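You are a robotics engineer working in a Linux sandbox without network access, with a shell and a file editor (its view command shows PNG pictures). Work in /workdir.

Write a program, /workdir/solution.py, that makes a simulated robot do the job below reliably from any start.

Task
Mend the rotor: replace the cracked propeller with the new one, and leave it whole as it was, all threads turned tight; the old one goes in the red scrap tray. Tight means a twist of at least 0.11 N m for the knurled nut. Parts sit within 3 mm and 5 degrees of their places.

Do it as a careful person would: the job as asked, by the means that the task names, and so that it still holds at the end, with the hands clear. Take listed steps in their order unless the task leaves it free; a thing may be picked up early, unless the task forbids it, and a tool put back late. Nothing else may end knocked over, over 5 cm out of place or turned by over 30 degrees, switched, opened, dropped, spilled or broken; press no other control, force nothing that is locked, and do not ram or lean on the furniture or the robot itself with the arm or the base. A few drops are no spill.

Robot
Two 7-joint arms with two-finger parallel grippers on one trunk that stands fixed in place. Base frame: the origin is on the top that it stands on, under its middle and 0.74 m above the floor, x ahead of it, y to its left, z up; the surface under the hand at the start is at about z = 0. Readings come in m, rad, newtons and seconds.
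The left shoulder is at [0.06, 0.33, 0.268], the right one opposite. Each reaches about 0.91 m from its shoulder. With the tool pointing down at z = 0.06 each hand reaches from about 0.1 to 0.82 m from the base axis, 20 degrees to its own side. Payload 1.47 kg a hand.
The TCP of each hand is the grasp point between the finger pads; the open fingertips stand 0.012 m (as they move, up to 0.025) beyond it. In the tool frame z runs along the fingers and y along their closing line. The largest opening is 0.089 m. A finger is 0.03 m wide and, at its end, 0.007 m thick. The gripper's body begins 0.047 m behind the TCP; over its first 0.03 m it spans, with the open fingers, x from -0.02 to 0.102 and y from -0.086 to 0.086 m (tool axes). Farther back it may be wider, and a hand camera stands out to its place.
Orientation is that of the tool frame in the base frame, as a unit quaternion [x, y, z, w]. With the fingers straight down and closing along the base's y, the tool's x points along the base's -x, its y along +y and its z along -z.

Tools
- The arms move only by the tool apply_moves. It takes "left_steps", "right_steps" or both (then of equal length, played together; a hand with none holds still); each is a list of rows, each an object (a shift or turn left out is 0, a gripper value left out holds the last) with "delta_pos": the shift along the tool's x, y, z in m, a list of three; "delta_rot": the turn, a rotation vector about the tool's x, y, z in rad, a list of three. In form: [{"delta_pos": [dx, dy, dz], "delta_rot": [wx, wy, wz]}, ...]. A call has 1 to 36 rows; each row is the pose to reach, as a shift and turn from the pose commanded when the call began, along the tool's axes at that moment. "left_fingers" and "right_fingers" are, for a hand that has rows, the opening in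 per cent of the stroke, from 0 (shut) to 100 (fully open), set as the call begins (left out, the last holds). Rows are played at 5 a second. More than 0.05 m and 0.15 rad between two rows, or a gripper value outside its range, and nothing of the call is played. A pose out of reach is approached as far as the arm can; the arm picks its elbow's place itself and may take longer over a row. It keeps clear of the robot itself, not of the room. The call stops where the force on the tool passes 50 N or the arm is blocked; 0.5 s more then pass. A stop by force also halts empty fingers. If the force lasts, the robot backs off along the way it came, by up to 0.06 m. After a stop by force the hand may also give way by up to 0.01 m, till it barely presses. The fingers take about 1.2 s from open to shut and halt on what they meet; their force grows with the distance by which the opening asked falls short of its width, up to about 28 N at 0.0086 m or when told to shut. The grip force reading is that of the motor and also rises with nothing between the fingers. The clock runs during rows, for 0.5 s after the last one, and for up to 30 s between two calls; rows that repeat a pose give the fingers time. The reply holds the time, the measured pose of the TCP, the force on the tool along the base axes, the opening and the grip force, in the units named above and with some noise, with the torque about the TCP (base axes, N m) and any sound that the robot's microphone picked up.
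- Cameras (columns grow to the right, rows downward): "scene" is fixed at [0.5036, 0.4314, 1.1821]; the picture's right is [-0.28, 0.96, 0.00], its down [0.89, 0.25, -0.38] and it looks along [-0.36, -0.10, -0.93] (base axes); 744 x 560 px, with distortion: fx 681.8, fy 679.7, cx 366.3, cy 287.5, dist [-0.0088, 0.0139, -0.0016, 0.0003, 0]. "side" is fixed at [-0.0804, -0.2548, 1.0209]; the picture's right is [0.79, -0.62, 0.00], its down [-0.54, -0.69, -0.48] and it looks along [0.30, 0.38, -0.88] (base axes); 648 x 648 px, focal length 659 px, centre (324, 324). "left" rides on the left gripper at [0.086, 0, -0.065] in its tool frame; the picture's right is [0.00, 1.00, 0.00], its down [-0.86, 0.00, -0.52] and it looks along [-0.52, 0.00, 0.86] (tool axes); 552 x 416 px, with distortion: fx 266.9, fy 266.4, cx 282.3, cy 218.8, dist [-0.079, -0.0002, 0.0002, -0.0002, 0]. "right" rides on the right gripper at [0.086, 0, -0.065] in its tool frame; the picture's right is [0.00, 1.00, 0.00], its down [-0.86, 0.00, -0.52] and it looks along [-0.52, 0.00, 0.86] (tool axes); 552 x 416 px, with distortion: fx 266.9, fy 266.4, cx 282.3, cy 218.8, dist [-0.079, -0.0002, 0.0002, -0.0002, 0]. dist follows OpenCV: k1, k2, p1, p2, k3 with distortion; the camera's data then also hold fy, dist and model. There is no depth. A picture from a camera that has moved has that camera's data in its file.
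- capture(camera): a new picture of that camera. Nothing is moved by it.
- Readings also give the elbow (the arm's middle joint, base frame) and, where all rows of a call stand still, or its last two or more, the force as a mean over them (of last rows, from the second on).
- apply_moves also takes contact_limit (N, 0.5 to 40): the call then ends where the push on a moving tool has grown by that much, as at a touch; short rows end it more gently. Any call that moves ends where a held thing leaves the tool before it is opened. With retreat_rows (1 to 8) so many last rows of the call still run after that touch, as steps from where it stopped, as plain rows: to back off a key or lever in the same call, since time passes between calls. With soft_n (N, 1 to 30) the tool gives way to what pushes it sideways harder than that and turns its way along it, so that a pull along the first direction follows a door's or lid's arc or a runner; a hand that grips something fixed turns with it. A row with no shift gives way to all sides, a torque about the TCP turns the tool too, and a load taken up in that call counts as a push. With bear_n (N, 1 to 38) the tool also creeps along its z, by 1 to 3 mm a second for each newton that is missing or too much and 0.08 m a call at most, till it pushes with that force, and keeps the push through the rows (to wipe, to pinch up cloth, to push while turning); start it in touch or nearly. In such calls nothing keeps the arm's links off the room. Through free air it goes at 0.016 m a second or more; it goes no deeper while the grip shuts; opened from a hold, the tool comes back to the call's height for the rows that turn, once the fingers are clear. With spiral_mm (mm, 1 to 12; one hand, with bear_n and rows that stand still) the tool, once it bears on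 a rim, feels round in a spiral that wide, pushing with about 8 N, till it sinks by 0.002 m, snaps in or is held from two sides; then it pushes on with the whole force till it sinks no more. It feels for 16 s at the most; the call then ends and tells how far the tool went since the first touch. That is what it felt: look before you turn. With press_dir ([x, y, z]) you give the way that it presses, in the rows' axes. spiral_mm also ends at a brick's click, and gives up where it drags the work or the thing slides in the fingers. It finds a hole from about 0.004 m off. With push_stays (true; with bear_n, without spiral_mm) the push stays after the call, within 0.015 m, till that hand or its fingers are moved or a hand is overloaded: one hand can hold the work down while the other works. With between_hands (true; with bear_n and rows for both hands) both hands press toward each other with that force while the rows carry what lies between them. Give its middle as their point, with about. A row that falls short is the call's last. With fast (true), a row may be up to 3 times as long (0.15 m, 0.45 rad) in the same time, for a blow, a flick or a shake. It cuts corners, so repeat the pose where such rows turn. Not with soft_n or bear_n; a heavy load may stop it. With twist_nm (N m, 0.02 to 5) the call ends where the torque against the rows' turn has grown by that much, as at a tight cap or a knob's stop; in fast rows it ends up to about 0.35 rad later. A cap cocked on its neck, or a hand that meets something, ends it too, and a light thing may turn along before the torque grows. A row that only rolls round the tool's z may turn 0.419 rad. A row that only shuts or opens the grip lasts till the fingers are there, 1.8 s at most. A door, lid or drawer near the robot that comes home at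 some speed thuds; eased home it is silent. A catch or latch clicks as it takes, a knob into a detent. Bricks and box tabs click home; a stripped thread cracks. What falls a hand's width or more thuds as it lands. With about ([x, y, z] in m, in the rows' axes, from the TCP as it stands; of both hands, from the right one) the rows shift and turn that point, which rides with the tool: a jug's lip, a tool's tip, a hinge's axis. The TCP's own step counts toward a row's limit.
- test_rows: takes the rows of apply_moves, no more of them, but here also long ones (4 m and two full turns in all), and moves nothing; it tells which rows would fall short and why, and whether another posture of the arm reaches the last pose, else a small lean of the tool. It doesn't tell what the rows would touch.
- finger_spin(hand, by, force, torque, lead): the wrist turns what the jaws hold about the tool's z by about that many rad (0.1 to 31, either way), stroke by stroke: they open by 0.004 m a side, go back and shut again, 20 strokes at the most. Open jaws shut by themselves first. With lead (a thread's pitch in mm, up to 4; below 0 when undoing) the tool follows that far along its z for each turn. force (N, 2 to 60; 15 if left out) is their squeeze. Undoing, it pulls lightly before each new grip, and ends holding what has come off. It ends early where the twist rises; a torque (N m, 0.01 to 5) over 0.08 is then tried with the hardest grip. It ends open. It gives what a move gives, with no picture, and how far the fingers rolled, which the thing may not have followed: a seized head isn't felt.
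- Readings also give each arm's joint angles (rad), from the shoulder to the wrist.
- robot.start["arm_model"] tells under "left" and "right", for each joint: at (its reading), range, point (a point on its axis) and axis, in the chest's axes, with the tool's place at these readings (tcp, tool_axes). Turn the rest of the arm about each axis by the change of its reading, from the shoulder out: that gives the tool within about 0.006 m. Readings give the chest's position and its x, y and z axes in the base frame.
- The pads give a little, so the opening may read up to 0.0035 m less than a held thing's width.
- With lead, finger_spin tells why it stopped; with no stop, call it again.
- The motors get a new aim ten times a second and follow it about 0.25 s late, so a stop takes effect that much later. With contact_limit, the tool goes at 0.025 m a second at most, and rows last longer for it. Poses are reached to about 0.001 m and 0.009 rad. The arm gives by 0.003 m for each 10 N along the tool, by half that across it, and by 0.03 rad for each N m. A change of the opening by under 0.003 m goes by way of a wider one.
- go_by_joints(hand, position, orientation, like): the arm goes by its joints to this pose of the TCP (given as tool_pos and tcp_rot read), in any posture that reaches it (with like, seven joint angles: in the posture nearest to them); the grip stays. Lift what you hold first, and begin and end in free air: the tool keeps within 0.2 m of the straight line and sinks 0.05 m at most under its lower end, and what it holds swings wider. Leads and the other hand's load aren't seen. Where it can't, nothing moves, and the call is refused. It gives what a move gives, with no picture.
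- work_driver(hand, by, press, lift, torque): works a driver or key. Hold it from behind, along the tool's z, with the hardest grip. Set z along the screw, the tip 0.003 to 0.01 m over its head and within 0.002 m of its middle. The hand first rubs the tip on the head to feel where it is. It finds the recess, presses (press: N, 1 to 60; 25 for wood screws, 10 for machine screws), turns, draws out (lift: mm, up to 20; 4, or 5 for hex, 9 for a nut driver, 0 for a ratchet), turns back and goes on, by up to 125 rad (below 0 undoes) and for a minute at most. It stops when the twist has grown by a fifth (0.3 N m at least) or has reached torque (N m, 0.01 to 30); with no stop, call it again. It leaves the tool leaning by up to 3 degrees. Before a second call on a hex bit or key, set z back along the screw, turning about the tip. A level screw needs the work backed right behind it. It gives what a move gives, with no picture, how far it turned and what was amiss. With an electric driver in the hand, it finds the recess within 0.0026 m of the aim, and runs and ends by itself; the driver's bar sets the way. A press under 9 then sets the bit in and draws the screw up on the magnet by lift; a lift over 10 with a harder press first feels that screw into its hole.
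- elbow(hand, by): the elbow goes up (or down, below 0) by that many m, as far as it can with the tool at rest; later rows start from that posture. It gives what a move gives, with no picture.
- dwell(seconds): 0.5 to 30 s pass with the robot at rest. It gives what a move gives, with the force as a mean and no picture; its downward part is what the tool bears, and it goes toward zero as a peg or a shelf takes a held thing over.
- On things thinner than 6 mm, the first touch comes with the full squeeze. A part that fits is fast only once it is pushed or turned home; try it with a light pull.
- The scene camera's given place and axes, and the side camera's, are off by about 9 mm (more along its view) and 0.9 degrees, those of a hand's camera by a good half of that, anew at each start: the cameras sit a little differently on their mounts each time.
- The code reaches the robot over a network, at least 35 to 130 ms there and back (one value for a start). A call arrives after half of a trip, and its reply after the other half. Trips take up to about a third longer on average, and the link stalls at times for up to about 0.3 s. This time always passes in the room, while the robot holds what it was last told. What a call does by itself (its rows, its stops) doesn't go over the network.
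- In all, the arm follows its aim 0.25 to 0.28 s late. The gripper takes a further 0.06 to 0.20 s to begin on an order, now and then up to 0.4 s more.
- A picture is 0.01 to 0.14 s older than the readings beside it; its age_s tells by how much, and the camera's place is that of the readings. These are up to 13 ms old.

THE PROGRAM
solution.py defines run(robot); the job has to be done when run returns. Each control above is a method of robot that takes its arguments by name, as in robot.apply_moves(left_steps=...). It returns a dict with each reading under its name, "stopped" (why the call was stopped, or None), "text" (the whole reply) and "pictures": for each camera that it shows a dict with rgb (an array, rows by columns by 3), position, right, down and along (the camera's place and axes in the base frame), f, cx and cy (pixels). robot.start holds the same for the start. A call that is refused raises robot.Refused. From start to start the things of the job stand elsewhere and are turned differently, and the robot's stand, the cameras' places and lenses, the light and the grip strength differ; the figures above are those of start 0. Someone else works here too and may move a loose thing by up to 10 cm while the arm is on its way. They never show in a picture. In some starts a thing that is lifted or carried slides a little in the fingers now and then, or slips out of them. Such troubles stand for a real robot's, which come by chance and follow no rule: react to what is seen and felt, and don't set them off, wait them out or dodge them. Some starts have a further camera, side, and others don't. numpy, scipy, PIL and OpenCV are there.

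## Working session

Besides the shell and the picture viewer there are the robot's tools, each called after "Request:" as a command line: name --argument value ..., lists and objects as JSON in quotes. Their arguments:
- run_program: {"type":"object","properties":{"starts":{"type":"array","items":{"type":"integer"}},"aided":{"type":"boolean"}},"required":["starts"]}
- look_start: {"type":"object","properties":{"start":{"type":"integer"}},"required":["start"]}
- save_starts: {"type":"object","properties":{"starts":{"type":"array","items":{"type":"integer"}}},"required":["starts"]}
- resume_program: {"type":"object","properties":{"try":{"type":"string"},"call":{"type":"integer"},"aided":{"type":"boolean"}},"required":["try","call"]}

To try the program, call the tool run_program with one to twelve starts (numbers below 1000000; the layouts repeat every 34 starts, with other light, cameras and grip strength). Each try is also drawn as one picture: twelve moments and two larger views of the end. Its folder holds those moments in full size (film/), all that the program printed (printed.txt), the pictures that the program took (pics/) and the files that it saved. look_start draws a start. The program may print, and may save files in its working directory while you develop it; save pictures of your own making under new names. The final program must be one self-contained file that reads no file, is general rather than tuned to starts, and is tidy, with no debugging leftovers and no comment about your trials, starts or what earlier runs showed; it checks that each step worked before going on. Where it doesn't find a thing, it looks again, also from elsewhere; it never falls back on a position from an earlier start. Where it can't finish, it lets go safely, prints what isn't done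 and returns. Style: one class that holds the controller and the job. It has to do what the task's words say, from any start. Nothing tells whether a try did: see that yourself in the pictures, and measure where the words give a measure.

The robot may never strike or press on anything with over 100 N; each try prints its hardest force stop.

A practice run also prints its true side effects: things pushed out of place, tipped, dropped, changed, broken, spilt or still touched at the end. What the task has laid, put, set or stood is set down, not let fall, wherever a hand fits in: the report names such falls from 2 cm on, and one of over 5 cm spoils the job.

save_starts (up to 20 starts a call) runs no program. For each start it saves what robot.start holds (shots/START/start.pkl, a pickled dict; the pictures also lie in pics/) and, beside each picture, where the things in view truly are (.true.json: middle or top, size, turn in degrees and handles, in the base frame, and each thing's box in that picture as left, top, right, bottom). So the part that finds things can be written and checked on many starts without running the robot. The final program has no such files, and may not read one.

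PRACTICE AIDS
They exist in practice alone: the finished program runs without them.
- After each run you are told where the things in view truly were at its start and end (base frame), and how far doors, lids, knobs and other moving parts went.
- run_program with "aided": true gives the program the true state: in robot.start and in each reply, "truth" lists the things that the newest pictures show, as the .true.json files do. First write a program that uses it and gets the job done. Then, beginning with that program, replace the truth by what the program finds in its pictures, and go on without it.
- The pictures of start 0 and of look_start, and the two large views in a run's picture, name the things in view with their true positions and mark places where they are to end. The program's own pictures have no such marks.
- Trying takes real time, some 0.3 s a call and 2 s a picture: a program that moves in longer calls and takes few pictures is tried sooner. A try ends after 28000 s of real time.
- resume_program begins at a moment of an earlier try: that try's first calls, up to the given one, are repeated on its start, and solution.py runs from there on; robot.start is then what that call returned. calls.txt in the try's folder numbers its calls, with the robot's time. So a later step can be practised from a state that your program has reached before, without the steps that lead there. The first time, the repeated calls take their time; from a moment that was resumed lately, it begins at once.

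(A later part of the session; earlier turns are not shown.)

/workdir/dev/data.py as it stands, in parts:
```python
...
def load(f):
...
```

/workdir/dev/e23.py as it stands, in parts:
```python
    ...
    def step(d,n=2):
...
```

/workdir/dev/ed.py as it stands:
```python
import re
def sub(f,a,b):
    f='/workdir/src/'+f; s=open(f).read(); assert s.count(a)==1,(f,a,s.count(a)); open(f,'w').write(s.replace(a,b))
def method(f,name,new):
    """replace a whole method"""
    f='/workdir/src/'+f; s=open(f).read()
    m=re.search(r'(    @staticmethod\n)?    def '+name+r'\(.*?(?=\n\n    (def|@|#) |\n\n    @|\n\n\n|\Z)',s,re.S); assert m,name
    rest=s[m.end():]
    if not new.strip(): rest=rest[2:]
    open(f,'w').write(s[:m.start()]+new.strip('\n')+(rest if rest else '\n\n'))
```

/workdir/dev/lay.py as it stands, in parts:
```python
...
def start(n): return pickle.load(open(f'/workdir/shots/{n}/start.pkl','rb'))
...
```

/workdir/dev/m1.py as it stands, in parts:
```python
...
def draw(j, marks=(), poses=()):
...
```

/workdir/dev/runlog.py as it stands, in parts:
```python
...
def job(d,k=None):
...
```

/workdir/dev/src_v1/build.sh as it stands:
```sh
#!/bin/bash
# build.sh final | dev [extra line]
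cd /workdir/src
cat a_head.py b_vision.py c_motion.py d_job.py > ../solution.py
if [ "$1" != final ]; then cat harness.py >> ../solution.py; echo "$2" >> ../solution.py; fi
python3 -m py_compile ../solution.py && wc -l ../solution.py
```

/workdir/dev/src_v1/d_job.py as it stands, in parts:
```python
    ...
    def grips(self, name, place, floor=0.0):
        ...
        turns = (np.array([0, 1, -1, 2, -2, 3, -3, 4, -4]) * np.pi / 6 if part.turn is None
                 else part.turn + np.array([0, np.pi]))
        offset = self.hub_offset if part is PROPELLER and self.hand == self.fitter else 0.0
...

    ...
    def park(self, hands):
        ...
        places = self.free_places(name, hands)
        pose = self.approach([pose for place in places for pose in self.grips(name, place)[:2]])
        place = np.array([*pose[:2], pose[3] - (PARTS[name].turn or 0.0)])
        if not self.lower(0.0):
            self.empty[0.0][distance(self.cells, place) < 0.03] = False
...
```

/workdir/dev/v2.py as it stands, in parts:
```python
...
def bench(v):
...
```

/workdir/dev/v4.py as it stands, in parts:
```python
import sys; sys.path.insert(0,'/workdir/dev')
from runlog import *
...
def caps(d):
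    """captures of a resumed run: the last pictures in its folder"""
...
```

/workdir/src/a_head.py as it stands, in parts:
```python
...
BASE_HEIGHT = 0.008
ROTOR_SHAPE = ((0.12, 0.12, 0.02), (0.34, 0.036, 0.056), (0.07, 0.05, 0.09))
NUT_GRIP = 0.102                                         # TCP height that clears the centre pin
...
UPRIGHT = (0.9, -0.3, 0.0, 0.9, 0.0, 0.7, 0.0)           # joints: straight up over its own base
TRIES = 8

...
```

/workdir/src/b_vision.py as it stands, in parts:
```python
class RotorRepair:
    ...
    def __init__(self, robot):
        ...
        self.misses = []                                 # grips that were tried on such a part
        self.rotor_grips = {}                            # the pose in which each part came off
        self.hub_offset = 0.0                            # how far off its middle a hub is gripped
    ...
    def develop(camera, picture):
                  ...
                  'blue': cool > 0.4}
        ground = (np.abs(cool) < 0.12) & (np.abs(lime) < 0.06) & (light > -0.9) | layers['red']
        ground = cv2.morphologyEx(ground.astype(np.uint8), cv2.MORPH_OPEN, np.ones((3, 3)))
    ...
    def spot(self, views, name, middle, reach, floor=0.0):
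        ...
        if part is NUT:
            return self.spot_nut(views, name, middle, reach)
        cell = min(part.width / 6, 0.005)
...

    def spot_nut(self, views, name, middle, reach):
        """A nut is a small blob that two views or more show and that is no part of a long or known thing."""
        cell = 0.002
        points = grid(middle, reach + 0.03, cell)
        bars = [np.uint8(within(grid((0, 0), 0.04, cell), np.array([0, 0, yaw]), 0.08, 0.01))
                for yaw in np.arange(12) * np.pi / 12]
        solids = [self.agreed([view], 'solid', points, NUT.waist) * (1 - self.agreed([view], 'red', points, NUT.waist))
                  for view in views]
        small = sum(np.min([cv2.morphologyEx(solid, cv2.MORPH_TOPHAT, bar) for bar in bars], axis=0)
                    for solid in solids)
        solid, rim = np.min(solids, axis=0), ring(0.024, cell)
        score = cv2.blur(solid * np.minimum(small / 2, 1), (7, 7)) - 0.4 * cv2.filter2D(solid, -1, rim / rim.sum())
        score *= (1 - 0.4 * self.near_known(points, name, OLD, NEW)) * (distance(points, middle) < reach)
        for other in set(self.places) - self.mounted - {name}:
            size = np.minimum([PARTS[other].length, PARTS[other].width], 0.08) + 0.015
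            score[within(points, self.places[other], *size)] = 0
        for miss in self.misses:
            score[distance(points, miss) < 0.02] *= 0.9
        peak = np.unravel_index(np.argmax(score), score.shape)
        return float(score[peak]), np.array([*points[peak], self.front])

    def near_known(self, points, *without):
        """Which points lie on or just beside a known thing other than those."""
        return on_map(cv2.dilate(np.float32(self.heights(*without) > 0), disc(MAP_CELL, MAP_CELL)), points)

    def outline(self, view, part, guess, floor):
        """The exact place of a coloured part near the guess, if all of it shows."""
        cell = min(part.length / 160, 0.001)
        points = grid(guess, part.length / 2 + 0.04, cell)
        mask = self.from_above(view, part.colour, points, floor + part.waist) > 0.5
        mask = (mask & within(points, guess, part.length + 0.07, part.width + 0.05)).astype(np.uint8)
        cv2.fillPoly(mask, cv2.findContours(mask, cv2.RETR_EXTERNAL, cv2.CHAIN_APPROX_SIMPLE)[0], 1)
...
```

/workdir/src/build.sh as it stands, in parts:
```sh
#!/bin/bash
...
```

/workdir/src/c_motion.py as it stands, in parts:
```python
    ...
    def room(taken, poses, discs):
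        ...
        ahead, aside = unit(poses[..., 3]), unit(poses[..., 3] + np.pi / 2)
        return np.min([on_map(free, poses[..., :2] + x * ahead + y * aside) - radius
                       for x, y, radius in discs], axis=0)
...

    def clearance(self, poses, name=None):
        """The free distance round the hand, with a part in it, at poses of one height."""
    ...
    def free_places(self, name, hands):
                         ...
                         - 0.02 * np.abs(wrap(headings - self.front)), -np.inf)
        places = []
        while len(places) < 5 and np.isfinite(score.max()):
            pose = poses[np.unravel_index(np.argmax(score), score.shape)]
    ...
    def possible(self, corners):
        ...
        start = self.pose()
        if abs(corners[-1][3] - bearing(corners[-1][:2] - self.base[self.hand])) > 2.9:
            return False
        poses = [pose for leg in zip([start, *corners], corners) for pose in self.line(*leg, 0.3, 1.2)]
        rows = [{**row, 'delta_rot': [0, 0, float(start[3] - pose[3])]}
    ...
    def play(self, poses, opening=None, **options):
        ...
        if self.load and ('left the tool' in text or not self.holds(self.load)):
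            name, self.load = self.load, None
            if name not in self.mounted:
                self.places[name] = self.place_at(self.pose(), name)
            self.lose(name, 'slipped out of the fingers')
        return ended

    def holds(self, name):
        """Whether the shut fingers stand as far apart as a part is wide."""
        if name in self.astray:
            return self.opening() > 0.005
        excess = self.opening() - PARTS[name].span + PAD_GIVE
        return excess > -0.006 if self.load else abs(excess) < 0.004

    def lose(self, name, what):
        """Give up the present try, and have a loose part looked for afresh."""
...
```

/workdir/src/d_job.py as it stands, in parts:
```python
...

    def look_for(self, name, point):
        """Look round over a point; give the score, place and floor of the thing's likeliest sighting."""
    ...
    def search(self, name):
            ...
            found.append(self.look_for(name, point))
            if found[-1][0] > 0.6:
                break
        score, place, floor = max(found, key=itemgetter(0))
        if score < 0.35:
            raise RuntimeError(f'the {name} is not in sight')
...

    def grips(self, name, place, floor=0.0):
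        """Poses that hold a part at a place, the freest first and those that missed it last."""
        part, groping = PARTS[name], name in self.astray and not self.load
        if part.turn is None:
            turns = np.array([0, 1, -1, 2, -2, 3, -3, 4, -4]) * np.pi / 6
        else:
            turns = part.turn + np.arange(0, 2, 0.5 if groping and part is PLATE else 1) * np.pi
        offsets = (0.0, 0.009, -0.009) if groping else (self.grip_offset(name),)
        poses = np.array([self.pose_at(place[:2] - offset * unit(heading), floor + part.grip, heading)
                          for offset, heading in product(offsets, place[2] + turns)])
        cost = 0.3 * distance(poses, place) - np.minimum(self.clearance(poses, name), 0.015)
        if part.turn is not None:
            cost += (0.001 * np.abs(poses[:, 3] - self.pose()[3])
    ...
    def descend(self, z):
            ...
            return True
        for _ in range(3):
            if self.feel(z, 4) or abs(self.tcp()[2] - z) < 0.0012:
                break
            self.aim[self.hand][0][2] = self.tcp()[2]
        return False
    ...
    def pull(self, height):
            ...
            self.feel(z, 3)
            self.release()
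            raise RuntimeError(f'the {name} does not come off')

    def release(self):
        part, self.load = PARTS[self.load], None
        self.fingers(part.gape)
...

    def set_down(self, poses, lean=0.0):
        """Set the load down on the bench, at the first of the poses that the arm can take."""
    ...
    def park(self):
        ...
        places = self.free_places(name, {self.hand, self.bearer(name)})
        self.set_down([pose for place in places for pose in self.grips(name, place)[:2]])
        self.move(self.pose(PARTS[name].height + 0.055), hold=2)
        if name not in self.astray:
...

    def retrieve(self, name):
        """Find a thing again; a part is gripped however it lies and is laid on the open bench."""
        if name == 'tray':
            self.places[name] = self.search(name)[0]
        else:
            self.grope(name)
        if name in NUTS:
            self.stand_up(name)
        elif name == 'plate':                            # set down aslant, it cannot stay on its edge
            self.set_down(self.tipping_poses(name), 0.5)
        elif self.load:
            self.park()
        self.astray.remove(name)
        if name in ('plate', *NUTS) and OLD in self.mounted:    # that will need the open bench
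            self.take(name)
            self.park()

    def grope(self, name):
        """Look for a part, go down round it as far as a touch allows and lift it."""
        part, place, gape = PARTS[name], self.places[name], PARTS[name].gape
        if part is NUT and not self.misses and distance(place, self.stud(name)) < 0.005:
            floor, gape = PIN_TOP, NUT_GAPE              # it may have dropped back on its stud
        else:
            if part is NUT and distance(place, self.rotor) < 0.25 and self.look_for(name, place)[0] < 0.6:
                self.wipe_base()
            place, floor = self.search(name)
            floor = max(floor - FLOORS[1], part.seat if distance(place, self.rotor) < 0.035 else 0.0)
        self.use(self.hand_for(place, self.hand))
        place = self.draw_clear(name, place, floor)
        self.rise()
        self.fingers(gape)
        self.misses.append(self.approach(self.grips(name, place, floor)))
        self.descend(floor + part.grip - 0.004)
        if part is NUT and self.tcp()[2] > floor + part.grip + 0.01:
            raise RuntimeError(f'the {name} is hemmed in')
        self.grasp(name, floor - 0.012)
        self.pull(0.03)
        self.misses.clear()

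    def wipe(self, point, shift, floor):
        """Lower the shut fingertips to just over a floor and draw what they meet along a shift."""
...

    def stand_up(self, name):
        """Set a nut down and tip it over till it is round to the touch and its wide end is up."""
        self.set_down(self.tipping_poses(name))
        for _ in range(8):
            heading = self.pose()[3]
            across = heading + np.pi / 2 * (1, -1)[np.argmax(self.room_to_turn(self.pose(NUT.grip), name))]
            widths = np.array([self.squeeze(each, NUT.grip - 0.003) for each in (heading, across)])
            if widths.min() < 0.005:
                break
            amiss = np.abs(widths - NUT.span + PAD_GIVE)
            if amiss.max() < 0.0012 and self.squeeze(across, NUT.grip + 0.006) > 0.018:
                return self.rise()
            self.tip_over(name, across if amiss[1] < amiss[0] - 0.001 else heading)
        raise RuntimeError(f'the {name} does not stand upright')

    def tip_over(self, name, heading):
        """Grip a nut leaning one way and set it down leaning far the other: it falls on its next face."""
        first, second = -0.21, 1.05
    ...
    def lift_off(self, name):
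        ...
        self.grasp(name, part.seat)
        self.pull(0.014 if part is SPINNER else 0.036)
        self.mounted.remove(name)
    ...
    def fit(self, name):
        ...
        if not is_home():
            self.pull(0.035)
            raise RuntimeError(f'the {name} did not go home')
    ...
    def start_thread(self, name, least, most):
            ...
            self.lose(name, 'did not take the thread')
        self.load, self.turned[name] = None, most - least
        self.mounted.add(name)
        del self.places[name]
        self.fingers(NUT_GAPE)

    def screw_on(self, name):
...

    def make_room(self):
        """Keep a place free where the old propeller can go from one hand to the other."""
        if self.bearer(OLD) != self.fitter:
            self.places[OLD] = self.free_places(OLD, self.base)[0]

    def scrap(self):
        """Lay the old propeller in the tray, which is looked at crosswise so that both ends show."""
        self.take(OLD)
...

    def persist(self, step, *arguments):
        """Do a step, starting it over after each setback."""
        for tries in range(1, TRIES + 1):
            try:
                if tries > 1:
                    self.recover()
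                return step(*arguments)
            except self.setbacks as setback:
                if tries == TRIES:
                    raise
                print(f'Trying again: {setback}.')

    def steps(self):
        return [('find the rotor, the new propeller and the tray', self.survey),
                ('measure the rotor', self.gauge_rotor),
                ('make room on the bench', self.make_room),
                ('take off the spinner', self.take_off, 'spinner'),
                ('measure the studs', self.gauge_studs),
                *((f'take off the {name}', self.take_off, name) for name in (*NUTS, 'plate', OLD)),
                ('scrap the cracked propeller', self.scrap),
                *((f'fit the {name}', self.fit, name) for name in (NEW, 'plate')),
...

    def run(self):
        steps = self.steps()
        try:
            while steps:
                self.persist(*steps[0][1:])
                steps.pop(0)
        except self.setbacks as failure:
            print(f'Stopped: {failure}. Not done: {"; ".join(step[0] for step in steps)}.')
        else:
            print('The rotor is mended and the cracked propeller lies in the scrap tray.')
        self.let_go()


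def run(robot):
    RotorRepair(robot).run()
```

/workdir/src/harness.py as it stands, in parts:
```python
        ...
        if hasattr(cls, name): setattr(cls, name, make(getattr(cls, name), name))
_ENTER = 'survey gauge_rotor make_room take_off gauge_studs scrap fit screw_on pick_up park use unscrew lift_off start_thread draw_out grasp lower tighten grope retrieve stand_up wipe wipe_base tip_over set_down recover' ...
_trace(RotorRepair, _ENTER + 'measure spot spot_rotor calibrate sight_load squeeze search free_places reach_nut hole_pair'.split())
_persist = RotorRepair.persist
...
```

```bash
cd /workdir; cp -r src dev/src_v2; cat > /tmp/e1.py <<'E'
import sys; sys.path.insert(0,'/workdir/dev')
from ed import *
sub('a_head.py',"ROTOR_SHAPE = ((0.12, 0.12, 0.02), (0.34, 0.036, 0.056), (0.07, 0.05, 0.09))",
 "ROTOR_SHAPE = ((0.12, 0.12, BASE_HEIGHT), (0.07, 0.07, 0.042), (0.34, 0.036, 0.056), (0.07, 0.05, 0.09))")
sub('a_head.py',"TRIES = 8","TRIES = 12")
sub('b_vision.py',"""        ground = (np.abs(cool) < 0.12)""","""        coloured = np.uint8(layers['yellow'] | layers['red'] | layers['blue'])
        layers['grey'] = layers['solid'] * (1 - cv2.dilate(coloured, np.ones((3, 3))))
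        ground = (np.abs(cool) < 0.12)""")
method('b_vision.py','spot_nut','''
    def spot_nut(self, views, name, middle, reach):
        """A nut is a small grey blob that two views or more show and that no view rules out."""
        cell = 0.002
        points = grid(middle, reach + 0.03, cell)
        bars = [np.uint8(within(grid((0, 0), 0.04, cell), np.array([0, 0, yaw]), 0.08, 0.01))
                for yaw in np.arange(12) * np.pi / 12]
        small, solid, rim = 0, 1, ring(0.024, cell)
        for view in views:
            grey, red = (self.from_above(view, layer, points, NUT.waist) for layer in ('grey', 'red'))
            small += np.min([cv2.morphologyEx(grey, cv2.MORPH_TOPHAT, bar) for bar in bars], axis=0)
            solid = np.minimum(solid, self.from_above(view, 'solid', points, NUT.waist, 1.0) * (1 - red))
        score = cv2.blur(solid * np.minimum(small / 2, 1), (7, 7)) - 0.4 * cv2.filter2D(solid, -1, rim / rim.sum())
        score *= 1 - 0.4 * self.near_known(points, *set(self.places) - {'tray'})
        score[(distance(points, middle) > reach) | (on_map(self.heights(), points) > TALL)] = 0
        for other in ({OLD, NEW, *NUTS} & set(self.places)) - self.mounted - {name}:
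            score[within(points, self.places[other], min(PARTS[other].length, 0.08) + 0.012, 0.036)] = 0
        for miss in self.misses:
            score[distance(points, miss) < 0.02] *= 0.9
        peak = np.unravel_index(np.argmax(score), score.shape)
        return float(score[peak]), np.array([*points[peak], self.front])

    def hollow_side(self, views, place):
        """The way that the spinner's open side faces, or None if that is down: from there it looks widest."""
        points, dent = grid(place, 0.07, 0.002), disc(0.008, 0.002)
        areas = np.array([cv2.morphologyEx(self.from_above(view, 'yellow', points, 0.035), cv2.MORPH_CLOSE, dent).sum()
                          for view in views])
        eyes = np.array([view.position[:2] for view in views])
        growth = np.linalg.lstsq(eyes - eyes.mean(axis=0), np.log(areas / areas.mean() + 0.01), rcond=None)[0]
        return unit(bearing(growth)) if np.linalg.norm(growth) > 0.65 else None
''')
sub('c_motion.py',"""        return np.min([on_map(free, poses[..., :2] + x * ahead + y * aside) - radius""","""        return np.min([on_map(free, poses[..., :2] + x * ahead + np.expand_dims(y, -1) * aside) - radius""")
method('c_motion.py','clearance','''
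    def clearance(self, poses, name=None, gapes=None):
        """The free distance round the hand at poses of one height: with a part in it, or open round that."""
        name = name or self.load
        part, heights, z = PARTS.get(name), self.heights(name), poses[..., 2].min()
        side = (gapes if gapes is not None else part.gape if part else self.opening()) / 2
        levels = [(-0.025, [(0, side + 0.004, 0.016), (0, -side - 0.004, 0.016)]),
                  (0.005, [(0, side + 0.015, 0.018), (0, -side - 0.015, 0.018)]),
                  (0.047, [(0, 0, 0.045), (0, 0.058, 0.028), (0, -0.058, 0.028), (0.085, 0, 0.028)])]
        if part and gapes is None:
            levels.append((-part.grip, self.footprint(part)))
        return np.min([self.room(heights > max(z + bottom - 0.006, 0), poses, discs)
                       for bottom, discs in levels], axis=0)
''')
sub('c_motion.py',"""        if abs(corners[-1][3] - bearing(corners[-1][:2] - self.base[self.hand])) > 2.9:
            return False
""","""        roll = corners[-1][3] - bearing(corners[-1][:2] - self.base[self.hand])
        if abs(roll) > 2.9 or abs(corners[-1][3] - start[3]) > 2 * np.pi:
            return False
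""")
E
python3 /tmp/e1.py; src/build.sh dev
cat > dev/m5.py <<'E'
from v4 import *
import pickle
# nut searches in old runs: best candidate of the new detector against the truth
def rounds(D):
    C={n:(cam,f) for n,cam,f in caps(D)}; L=open(D+'/log.txt').read().split('\n'); name=None; grp=[]; truth=None; out=[]; lastn=0
    for l in L:
        m=re.match(r'>> grope (\w+ nut)',l)
        if m: name=m.group(1); grp=[]
        if l.startswith(('>> grasp','>> stand_up','!! ')): name=None
        if not name: continue
        m=re.findall(r'knurled nut \[([^]]*)\] \S+ (\d+)',l)
        if m and l.startswith('   T'): truth=[(np.array(a.split(','),float),b) for a,b in m]
        if "'f': 100.0" in l: grp=[]
        m=re.match(r'#(\d+) capture',l)
        if m:
            grp.append(int(m.group(1)))
            if len(grp)==4: out.append([name,grp[0],[C[n] for n in grp],None])
        if out and len(grp)==4: out[-1][3]=truth
    return out
for D in sorted(glob.glob('/workdir/runs/05[258]_start*')):
    R=rounds(D); sts=sorted(glob.glob(D+'/state*.pkl')); seen=set()
    for name,call,fs,truth in R:
        key=str(truth)
        if key in seen: continue
        k=max(i+1 for i,f in enumerate(sts) if int(f.split('_')[-1][:-4])<=call)
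        j=job(D,k); j.mounted.discard(name); j.astray.add(name); j.misses=[]
        views=[j.develop(c,load(f)) for c,f in fs]; mid=np.mean([v.position[:2] for v in views],0)
        if not truth or min(S.distance(t,mid) for t,b in truth)>0.24: continue
        seen.add(key)
        s,p=j.spot_nut(views,name,mid,0.25); e=min(S.distance(t,p) for t,b in truth)
        j.misses=[p]*30; s2,p2=j.spot_nut(views,name,mid,0.25)
        print(D[-12:],call,f'{s:.2f} err {e*1000:.0f}',np.round(p[:2],3),f'next {s2:.2f}',np.round(p2[:2],2),[(t.tolist(),b) for t,b in truth][:2])
E
python3 dev/m5.py
```

```text
1509 ../solution.py
055_start104 156 0.98 err 1 [0.238 0.06 ] next 0.17 [0.32 0.03] [([0.239, 0.06, 0.01], '0')]
055_start107 473 0.90 err 1 [0.32  0.141] next 0.25 [0.38 0.29] [([0.321, 0.141, 0.01], '0')]
055_start110 486 0.93 err 1 [0.18  0.101] next 0.20 [0.38 0.18] [([0.179, 0.1, 0.01], '0')]
058_start113 188 0.81 err 1 [0.204 0.224] next 0.26 [0.37 0.29] [([0.205, 0.225, 0.01], '0')]
058_start114 216 0.28 err 207 [0.461 0.015] next 0.24 [0.38 0.19] [([0.306, 0.152, 0.018], '180')]
058_start114 279 0.83 err 2 [0.103 0.104] next 0.27 [0.46 0.02] [([0.103, 0.106, 0.011], '90')]
058_start114 364 0.45 err 4 [0.269 0.683] next 0.08 [0.41 0.35] [([0.271, 0.679, 0.011], '90')]
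058_start114 574 0.45 err 11 [0.273 0.685] next 0.09 [0.41 0.35] [([0.28, 0.676, 0.011], '90')]
058_start114 682 0.10 err 347 [0.412 0.346] next 0.08 [0.29 0.67] [([0.297, 0.673, 0.011], '90')]
058_start115 181 0.88 err 1 [0.164 0.186] next 0.23 [0.37 0.24] [([0.165, 0.186, 0.01], '180')]
058_start115 286 0.93 err 2 [0.179 0.12 ] next 0.36 [0.29 0.01] [([0.181, 0.12, 0.01], '180')]
058_start116 189 0.69 err 3 [0.357 0.152] next 0.47 [0.21 0.2 ] [([0.354, 0.151, 0.011], '90')]
058_start116 324 0.73 err 1 [0.267 0.03 ] next 0.28 [0.38 0.23] [([0.268, 0.03, 0.01], '0')]
058_start116 681 0.29 err 161 [0.094 0.282] next 0.28 [0.04 0.28] [([0.245, 0.228, 0.077], '0')]
058_start117 670 0.81 err 3 [ 0.554 -0.047] next 0.20 [0.35 0.19] [([0.551, -0.048, 0.01], '0')]
058_start117 701 0.92 err 2 [0.351 0.013] next 0.24 [0.3  0.18] [([0.352, 0.012, 0.01], '180')]
058_start117 776 0.73 err 3 [0.156 0.002] next 0.38 [0.3  0.18] [([0.158, 0.004, 0.011], '90')]
058_start119 162 0.25 err 89 [0.329 0.238] next 0.23 [0.48 0.11] [([0.253, 0.193, 0.019], '90')]
058_start122 157 0.56 err 217 [ 0.167 -0.078] next 0.41 [0.2  0.14] [([0.198, 0.137, 0.01], '180')]
058_start123 276 0.67 err 2 [0.314 0.223] next 0.33 [0.15 0.25] [([0.314, 0.221, 0.01], '0')]
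```

```bash
cd /workdir; cat > /tmp/e2.py <<'E'
import sys; sys.path.insert(0,'/workdir/dev')
from ed import *
sub('b_vision.py',"""            grey, red = (self.from_above(view, layer, points, NUT.waist) for layer in ('grey', 'red'))
            small += np.min([cv2.morphologyEx(grey, cv2.MORPH_TOPHAT, bar) for bar in bars], axis=0)
            solid = np.minimum(solid, self.from_above(view, 'solid', points, NUT.waist, 1.0) * (1 - red))
""","""            grey, shown = (self.from_above(view, layer, points, NUT.waist, 1.0) for layer in ('grey', 'solid'))
            small += np.min([cv2.morphologyEx(grey, cv2.MORPH_TOPHAT, bar) for bar in bars], axis=0)
            solid = np.minimum(solid, shown * (1 - self.from_above(view, 'red', points, NUT.waist)))
""")
E
python3 /tmp/e2.py; src/build.sh dev; cat > dev/m6.py <<'E'
from v4 import *
D='/workdir/runs/'+sys.argv[1]; calls=list(map(int,sys.argv[2:])); C={n:(cam,f) for n,cam,f in caps(D)}
sts=sorted(glob.glob(D+'/state*.pkl')); k=max(i+1 for i,f in enumerate(sts) if int(f.split('_')[-1][:-4])<=calls[0])
j=job(D,k); name=S.NUTS[0]; j.mounted.discard(name); j.astray.add(name); j.misses=[]; print(j.places)
views=[j.develop(C[n][0],load(C[n][1])) for n in calls]; mid=np.mean([v.position[:2] for v in views],0)
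pts=S.grid(mid,0.28,0.002)
for i in range(4):
    s,p=j.spot_nut(views,name,mid,0.25); print(round(s,2),np.round(p[:2],3)); j.misses+=[p]*30
cv2.imwrite('/workdir/pics/m2.png',np.hstack([top(j.from_above(v,'grey',pts,0.011,1.0)) for v in views]))
E
python3 dev/m6.py 058_start119 227 230 233 236; python3 dev/m6.py 058_start122 157 160 163 166
```

```text
1509 ../solution.py
{'new propeller': array([ 0.2146, -0.0191,  1.45  ]), 'tray': array([0.2687, 0.6822, 1.5162]), 'cracked propeller': array([0.36  , 0.06  , 1.3156]), 'spinner': array([0.4575, 0.0209, 0.0066])}
0.76 [0.417 0.039]
0.26 [0.329 0.237]
0.21 [0.329 0.265]
0.16 [0.167 0.227]
{'new propeller': array([ 0.2045, -0.0486,  0.9   ]), 'tray': array([0.149 , 0.644 , 1.4243]), 'cracked propeller': array([ 0.4   , -0.02  ,  0.5391]), 'spinner': array([ 0.3192,  0.1614, -0.7699])}
0.41 [0.201 0.136]
0.25 [0.329 0.236]
0.16 [0.189 0.236]
0.16 [0.327 0.262]
```

View /workdir/pics/m2.png

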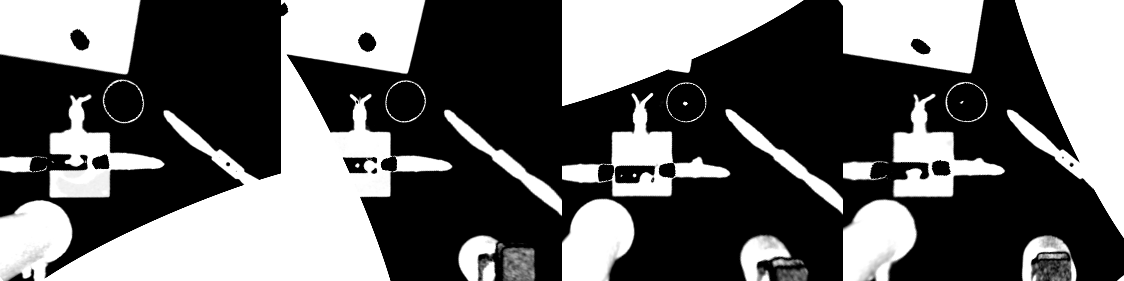

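```bash
cd /workdir; cat > /tmp/e3.py <<'E'
import sys; sys.path.insert(0,'/workdir/dev')
from ed import *
D='d_job.py'
method(D,'look_for','''
    def look_over(self, point):
        """Views all round from over a point, or from as near to it as the hand works well."""
        base = self.base[self.hand]
        azimuth = bearing(point[:2] - base)
        stand = base + unit(azimuth) * np.clip(distance(point, base), 0.4, 0.62)
        with suppress(RuntimeError):
            self.rise()
            self.fingers(STROKE)
            self.approach([self.pose_at(stand, HIGH, azimuth + turn) for turn in (0, 1.5, -1.5)])
            return self.look_round()
        return []

    def look_for(self, name, point):
        """The score, place and floor of a thing's likeliest sighting round a point."""
        views, found = self.look_over(point), [(0.0, None, None)]
        for floor in FLOORS if name in self.astray and name not in NUTS else [0.0]:
            score, place = self.spot(views, name, point, 0.25, floor) if views else (0.0, None)
            found.append((score - floor, place, floor))
        return max(found, key=itemgetter(0))
''')
sub(D,"""            if found[-1][0] > 0.6:
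                break
""","""            if found[-1][0] > 0.6:
                self.places[name] = found[-1][1]
                break
""")
method(D,'grips','''
    def grips(self, name, place, floor=0.0):
        """Poses that hold a part at a place, the freest first."""
        part = PARTS[name]
        turns = np.array([0, 1, -1, 2, -2, 3, -3, 4, -4]) * np.pi / 6 if part.turn is None else part.turn + HALVES
        poses = np.array([self.pose_at(place[:2] - self.grip_offset(name) * unit(heading), floor + part.grip, heading)
                          for heading in place[2] + turns])
        cost = -np.minimum(self.clearance(poses, name), 0.015)
        if part.turn is not None:
            cost += 0.001 * np.abs(poses[:, 3] - self.pose()[3])
        return poses[np.argsort(cost.round(5), kind='stable')]
''')
sub(D,"part.turn + HALVES","part.turn + np.array([0, np.pi])")
method(D,'pull','''
    def pull(self, height, force):
        """Draw the gripped part straight up, and let go of it if it holds fast."""
        name, z = self.load, self.pose()[2]
        if self.feel(z + height, force):
            self.feel(z, 3)
            self.release()
            raise RuntimeError(f'the {name} does not come off')
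''')
sub(D,"self.pull(0.014 if part is SPINNER else 0.036)","self.pull(0.014 if part is SPINNER else 0.036, 25)")
sub(D,"self.pull(0.035)","self.pull(0.035, 25)")
method(D,'set_down','''
    def set_down(self, lean=0.0):
        """Set the load down on the bench under the hand."""
        name, pose = self.load, self.pose()
        self.tip(lean)
        if not self.lower(0.0):
            self.empty[0.0][distance(self.cells, pose) < 0.03] = False
            raise RuntimeError(f'the {name} did not come to rest on the bench')
        self.release()
        self.places[name] = self.place_at(pose, name)
''')
sub(D,"""        self.set_down([pose for place in places for pose in self.grips(name, place)[:2]])
""","""        self.approach([pose for place in places for pose in self.grips(name, place)[:2]])
        self.set_down()
""")
sub(D,"""        for _ in range(3):
            if not self.load:
                self.pick_up(name)
""","""        if name in self.astray:
            self.retrieve(name)
        for _ in range(3):
            if not self.load:
                self.pick_up(name)
""")
method(D,'retrieve','''
    def retrieve(self, name):
        """Find a thing again; a part is gripped however it lies and is laid on the open bench."""
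        if self.load:
            self.park()
        if name == 'tray':
            self.places[name] = self.search(name)[0]
        else:
            self.grope(name, *self.locate(name))
        if name in NUTS:
            self.stand_up(name)
        elif name == 'plate':                            # set down aslant, it cannot stay on its edge
            self.approach(self.tipping_poses(name))
            self.set_down(0.5)
        elif self.load:
            self.park()
        self.astray.remove(name)
        if name in ('plate', *NUTS) and NEW not in self.mounted:    # others will need the open bench
            self.take(name)
            self.park()

    def locate(self, name):
        """The place and the floor of a fallen part, after a push where that helps to grip it."""
        last, tray = self.places[name], self.places['tray']
        if name in NUTS and not self.misses and distance(last, self.stud(name)) < 0.005:
            return last, PIN_TOP                         # it may have dropped back on its stud
        if name in NUTS and distance(last, self.rotor) < 0.25 and self.look_for(name, last)[0] < 0.6:
            self.wipe_base()
        place, floor = self.search(name)
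        self.use(self.hand_for(place, self.hand))
        if name == 'spinner' and floor < 0.03 and self.roll_upright(place):
            place, floor = self.search(name)
        if name == OLD and distance(tray, place) < TRAY.width / 2 and abs(wrap(place[2] - tray[2], np.pi)) < 0.3:
            place = self.draw_from_wall(place, tray)
        if distance(place, self.rotor) < 0.035:
            return place, max(floor - FLOORS[1], PARTS[name].seat)
        if {OLD, NEW} & self.mounted and floor < 0.03 and within(place[:2], self.rotor, PROPELLER.length, 0.036):
            raise RuntimeError(f'the {name} lies under a blade')
        return place, max(floor - FLOORS[1], 0.0)

    @staticmethod
    def gapes(name, place, poses):
        """The openings that go round a fallen part; the plate can also be gripped across."""
        across = (name == 'plate') & (np.abs(np.cos(poses[..., 3] - place[2])) > 0.7)
        return np.where(across, PROPELLER.gape, NUT_GAPE if poses[..., 2].min() > NUT_GRIP and name in NUTS
                        else PARTS[name].gape)

    def gropes(self, name, place, floor):
        """Poses round a fallen part, first those that go down freely, last those that have missed it."""
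        part = PARTS[name]
        count = 12 if part.turn is None else 4 if part is PLATE else 2
        headings = place[2] + (part.turn or 0.0) + np.arange(count) * 2 * np.pi / count
        poses = np.array([self.pose_at(place[:2] - offset * unit(heading), floor + part.grip, heading)
                          for offset, heading in product((0, 0.008, -0.008, 0.015, -0.015), headings)])
        gapes = self.gapes(name, place, poses)
        cost = 25 * distance(poses, place) ** 2 - 0.1 * gapes - np.mean(
            [np.minimum(self.clearance(poses + [0, 0, up, 0], name, gapes), 0.012) for up in (0, 0.012, 0.03)], axis=0)
        for miss in self.misses:
            cost += 0.02 * (distance(poses, miss) < 0.006) * (np.abs(wrap(poses[:, 3] - miss[3], np.pi)) < 0.6)
        return poses[np.argsort(cost + 0.0002 * np.abs(poses[:, 3] - self.pose()[3]))[:24]]
''')
method(D,'grope','''
    def grope(self, name, place, floor):
        """Go down round a fallen part as far as a touch allows and lift it."""
        self.rise()
        self.fingers(PARTS[name].gape)
        pose = self.approach(self.gropes(name, place, floor))
        self.misses.append(pose)
        self.fingers(float(self.gapes(name, place, pose)))
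        self.descend(pose[2] - 0.004)
        if name in NUTS and self.tcp()[2] > pose[2] + 0.01:
            raise RuntimeError(f'the {name} is hemmed in')
        self.grasp(name, floor - 0.012)
        if floor == PIN_TOP and self.nut_is_fast():
            self.leave_mounted()
            raise RuntimeError(f'the {name} has caught its thread')
        self.pull(0.03, 8)
        self.misses.clear()
''')
method(D,'draw_clear','''
    def draw_from_wall(self, place, tray):
        """Slide the old propeller to the middle of the tray, where the fingers fit; give its place."""
        aside = unit(tray[2] + np.pi / 2)
        shift = aside * ((tray - place)[:2] @ aside)
        if np.linalg.norm(shift) > 0.008:
            self.wipe(place[:2] + 0.1 * shift, shift, 0.0)
        return place + [*shift, 0]

    def roll_upright(self, place):
        """Push the spinner over onto its rim, if it lies on its back and has room; tell whether it did."""
        views = self.look_over(place)
        way = self.hollow_side(views, place) if len(views) > 2 else None
        if way is None or self.room(self.heights('spinner') > 0.02, np.array([*place[:2], 0, bearing(way)]),
                                    [(0.05, 0, 0.045)]) < 0:
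            return False
        self.wipe(place[:2] - 0.055 * way, 0.1 * way, 0.05)
        return True
''')
method(D,'stand_up','''
    def stand_up(self, name):
        """Set a nut down and tip it over till it is round to the touch and its wide end is up."""
        station = self.approach(self.tipping_poses(name))
        self.set_down()
        for _ in range(8):
            heading = station[3]
            across = heading + np.pi / 2 * (1, -1)[np.argmax(self.room_to_turn(self.pose(NUT.grip), name))]
            widths = np.array([self.squeeze(each, NUT.grip - 0.003) for each in (heading, across)])
            if widths.min() < 0.005:
                break
            amiss = np.abs(widths - NUT.span + PAD_GIVE)
            if amiss.max() < 0.0012 and self.squeeze(across, NUT.grip + 0.006) > 0.018:
                return self.rise()
            self.tip_over(name, across if amiss[1] < amiss[0] - 0.001 else heading, station)
        raise RuntimeError(f'the {name} does not stand upright')
''')
method(D,'tip_over','''
    def tip_over(self, name, heading, station):
        """Grip a nut leaning one way and set it down leaning far the other: it falls on its next face."""
        first, second, z = -0.21, 1.05, 0.06
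        held, middle = np.array([-0.006, 0.0, 0.021]), self.pose(NUT.waist)[:3]
        self.move(self.pose(z))
        self.roll(self.pose(heading=heading))
        self.tip(first)
        tcp = middle - pointing_down(heading, first) @ held
        self.move(np.array([*tcp[:2], z, heading]), hold=2)
        self.descend(tcp[2])
        self.grasp(name, 0.0)
        self.move(self.pose(z))
        self.tip(0.0)
        self.move(np.array([*station[:2], z, station[3]]))
        self.set_down(second)
        self.places[name][:2] += (pointing_down(station[3], second) @ held)[:2]
        self.move(self.pose(z + 0.01))
        self.tip(0.0)
        self.move(np.array([*self.places[name][:2], *self.pose()[2:]]))
''')
sub(D,"""        self.release()
        self.mounted.add(name)
        del self.places[name]

""","""        self.leave_mounted()

    def leave_mounted(self):
        """Let go of a part that now sits on the rotor."""
        name, self.load = self.load, None
        self.mounted.add(name)
        self.astray.discard(name)
        del self.places[name]
        self.fingers(NUT_GAPE if name in NUTS else PARTS[name].gape)

""")
sub(D,"""        self.load, self.turned[name] = None, most - least
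        self.mounted.add(name)
        del self.places[name]
        self.fingers(NUT_GAPE)
""","""        self.turned[name] = most - least
        self.leave_mounted()
""")
method(D,'recover','')
method(D,'persist','''
    def persist(self, step, *arguments):
        """Do a step, starting it over with an empty hand after each setback.

        What has fallen is fetched back first. If that keeps failing, the job goes on
        without it till the rotor is bare or the part is needed.
        """
        for tries in range(TRIES):
            try:
                if tries and self.load:
                    self.park()
                if tries <= TRIES / 2 and (tries or not self.mounted):
                    for name in sorted(self.astray):
                        self.retrieve(name)
                return step(*arguments)
            except self.setbacks as setback:
                if tries == TRIES - 1:
                    raise
                print(f'Trying again: {setback}.')
''')
method(D,'steps','''
    def stripping(self, propeller):
        return [(f'take off the {name}', self.take_off, name) for name in (*NUTS, 'plate', propeller)]

    def building(self):
        return [*((f'fit the {name}', self.fit, name) for name in (NEW, 'plate')),
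                *((f'screw on the {name}', self.screw_on, name) for name in NUTS),
                *((f'tighten the {name}', self.tighten, name) for name in NUTS),
                ('fit the spinner', self.fit, 'spinner')]

    def steps(self):
        return [('find the rotor, the new propeller and the tray', self.survey),
                ('measure the rotor', self.gauge_rotor),
                ('make room on the bench', self.make_room),
                ('take off the spinner', self.take_off, 'spinner'),
                ('measure the studs', self.gauge_studs),
                *self.stripping(OLD),
                ('scrap the cracked propeller', self.scrap),
                *self.building()]
''')
method(D,'run','''
    def run(self):
        """Do the steps; where the new blades may hide a fallen part, strip and build the rotor once more."""
        steps, rebuilt = self.steps(), False
        while steps:
            try:
                self.persist(*steps[0][1:])
                steps.pop(0)
            except self.setbacks as failure:
                if rebuilt or NEW not in self.mounted or not self.astray - {'spinner'}:
                    print(f'Stopped: {failure}. Not done: {"; ".join(step[0] for step in steps)}.')
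                    break
                steps, rebuilt = self.stripping(NEW) + self.building(), True
        else:
            print('The rotor is mended and the cracked propeller lies in the scrap tray.')
        self.let_go()
''')
sub('harness.py',"tip_over set_down recover'","tip_over set_down roll_upright draw_from_wall'")
sub('harness.py',"reach_nut hole_pair'","reach_nut hole_pair hollow_side locate'")
E
python3 /tmp/e3.py; src/build.sh dev; tail -22 src/d_job.py
cat > dev/m7.py <<'E'
from m1 import *
seen=set()
for d in sorted(glob.glob('/workdir/runs/03[4-7]_start*')+glob.glob('/workdir/runs/04[02]_start*')+glob.glob('/workdir/runs/05[258]_start*'),reverse=True):
    n=int(d.split('start')[-1])%34
    if n in seen or len(glob.glob(d+'/state*'))<3: continue
    seen.add(n); j=job(d,2); j.hand=j.fitter; out=[]
    try:
        j.make_room(); j.mounted.discard('spinner'); out.append(len(j.tipping_poses(S.NUTS[0])))
        for name in ('spinner',*S.NUTS,'plate'):
            j.places[name]=j.free_places(name,[j.fitter])[0]
            if name!='plate': out.append(len(j.tipping_poses('plate')))
        p=j.free_places(S.OLD,{j.fitter,j.bearer(S.OLD)}); out.append(f'old{len(p)}')
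        j.places.pop(S.OLD,0); j.places.pop(S.NEW); out.append(len(j.tipping_poses('plate')))
    except RuntimeError as e: out.append(str(e))
    print(f'{n}:',*out,end='; ')
E
python3 dev/m7.py
```

```text
1509 ../solution.py
            while self.load and not self.feel(self.pose()[2] - 0.05, 3):
                pass
        with suppress(*self.setbacks):
            self.load = None
            self.fingers(min(self.opening() + 0.008, STROKE))
            self.rise(0.24)

    def run(self):
        steps = self.steps()
        try:
            while steps:
                self.persist(*steps[0][1:])
                steps.pop(0)
        except self.setbacks as failure:
            print(f'Stopped: {failure}. Not done: {"; ".join(step[0] for step in steps)}.')
        else:
            print('The rotor is mended and the cracked propeller lies in the scrap tray.')
        self.let_go()


def run(robot):
    RotorRepair(robot).run()
21: 5 5 4 1 old4 5; 20: 5 5 5 5 old3 5; 19: 5 5 5 5 old5 5; 18: 5 0 0 0 old2 5; 17: 5 5 5 1 old5 5; 16: 5 5 5 5 old5 5; 15: 5 1 0 0 old5 5; 14: 5 5 2 0 old2 4; 13: 5 0 0 0 old4 5; 12: 5 2 0 0 old3 5; 11: 5 5 5 5 old2 5; 10: 5 0 0 0 old3 5; 9: 5 5 5 5 old5 5; 8: 5 5 5 5 old5 5; 7: 5 5 5 5 old5 5; 6: 5 5 5 5 old5 5; 5: 5 3 0 0 old5 5; 4: 5 2 2 2 old3 5; 3: 5 0 0 0 old1 5; 2: 5 5 5 5 old3 5; 1: 5 5 5 5 old5 5; 0: 5 4 3 2 old5 5; 33: 5 5 4 0 old5 5; 32: 5 5 5 5 old5 5; 29: 5 2 2 2 old4 5; 24: 5 5 5 5 old5 5; 27: 5 5 5 5 old5 5; 23: 5 5 5 5 old5 5; 31: 5 0 0 0 old4 5; 30: 5 0 0 0 old2 5; 28: 5 5 5 5 old5 5; 25: 5 0 0 0 old2 0; 22: 5 5 0 0 old3 5; 26: 5 5 5 5 old5 5;   File "/tmp/e3.py", line 219
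    ""","""        self.leave_mounted()
        ^^^^^^^^^^^^^^^^^^^^^^^^^^^^^^^
SyntaxError: invalid syntax. Perhaps you forgot a comma?
```

```bash
cd /workdir; python3 - <<'E'
s=open('/tmp/e3.py').read()
a='''""","""        self.leave_mounted()

    def leave_mounted(self):'''
assert s.count(a)==1
s=s.replace(a,"\"\"\",'''        self.leave_mounted()\n\n    def leave_mounted(self):")
b='''        self.fingers(NUT_GAPE if name in NUTS else PARTS[name].gape)

""")'''
assert s.count(b)==1
s=s.replace(b,b[:-4]+"''')")
s=s.replace("method(D,'run','''","def _m(*a): pass\n_RUN=('''")
s+='''
t=open('/workdir/src/d_job.py').read(); i=t.index('    def run(self):'); k=t.index('\\n\\n\\ndef run(robot)')
open('/workdir/src/d_job.py','w').write(t[:i]+_RUN.strip('\\n')+t[k:])
'''
open('/tmp/e3.py','w').write(s)
E
python3 /tmp/e3.py; cat > /tmp/e4.py <<'E'
import sys; sys.path.insert(0,'/workdir/dev')
from ed import *
sub('b_vision.py',"""        self.rotor_grips = {} ""","""        self.stations = []                               # poses kept clear for turning it over
        self.rotor_grips = {} """)
method('d_job.py','make_room','''
    def make_room(self):
        """Keep places free where a fallen part can be turned over and where the hands can pass things on."""
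        self.stations = self.tipping_poses('spinner')[:1]
        if self.bearer(OLD) != self.fitter:
            self.places[OLD] = self.free_places(OLD, self.base)[0]
''')
sub('c_motion.py',"""        places = []
        while len(places) < 5""","""        for station in self.stations if part is not PROPELLER else []:
            length, width = (0.33, 0.22) if part is SPINNER else (part.length + 0.08,) * 2
            score -= 0.4 * within(poses[..., :2], shifted(station[[0, 1, 3]], 0.015 - 0.09 * (part is SPINNER)), length, width)
        places = []
        while len(places) < 5""")
E
python3 /tmp/e4.py; src/build.sh dev; python3 dev/m7.py
```

```text
1576 ../solution.py
21: 5 5 4 1 old4 5; 20: 5 5 5 5 old4 5; 19: 5 5 5 5 old5 5; 18: 5 3 3 2 old2 5; 17: 5 5 4 3 old5 5; 16: 5 5 5 5 old5 5; 15: 5 1 0 0 old5 5; 14: 5 5 2 2 old1 5; 13: 5 0 0 0 old4 5; 12: 5 2 0 0 old3 5; 11: 5 5 5 5 old2 5; 10: 5 0 0 0 old3 5; 9: 5 5 5 5 old5 5; 8: 5 5 5 5 old5 5; 7: 5 5 5 5 old5 5; 6: 5 5 5 5 old5 5; 5: 5 3 0 0 old5 5; 4: 5 5 5 5 old3 5; 3: 5 2 0 0 old1 5; 2: 5 5 5 2 old3 5; 1: 5 5 5 5 old5 5; 0: 5 4 3 2 old5 5; 33: 5 5 5 5 old5 5; 32: 5 5 3 3 old4 5; 29: 5 2 2 2 old4 5; 24: 5 5 5 5 old5 5; 27: 5 5 5 5 old5 5; 23: 5 5 5 5 old5 5; 31: 5 2 2 0 old4 5; 30: 5 0 0 0 old2 5; 28: 5 5 5 5 old5 5; 25: 5 0 0 0 old2 0; 22: 5 5 0 0 old3 5; 26: 5 5 5 5 old5 5; 
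```

```bash
cd /workdir; cat > dev/m8.py <<'E'
from m1 import *
seen=set(); ims=[]
for d in sorted(glob.glob('/workdir/runs/03[4-7]_start*')+glob.glob('/workdir/runs/04[02]_start*')+glob.glob('/workdir/runs/05[258]_start*'),reverse=True):
    n=int(d.split('start')[-1])%34
    if n in seen or len(glob.glob(d+'/state*'))<3 or str(n) not in sys.argv[1:]: continue
    seen.add(n); j=job(d,2); j.hand=j.fitter
    j.make_room(); j.mounted.discard('spinner'); P=j.tipping_poses(S.NUTS[0])
    for name in ('spinner',*S.NUTS,'plate'): j.places[name]=j.free_places(name,[j.fitter])[0]
    im=draw(j,poses=P,marks=[P[0]])[100:560,200:750].copy(); cv2.putText(im,str(n),(10,30),0,1,(0,255,255),2); ims.append(im)
while len(ims)%3: ims.append(ims[0]*0)
cv2.imwrite('/workdir/pics/m1.png',np.vstack([np.hstack(ims[i:i+3]) for i in range(0,len(ims),3)]))
E
python3 dev/m8.py 13 10 30 25 15 12
```

```text
(no output)
```

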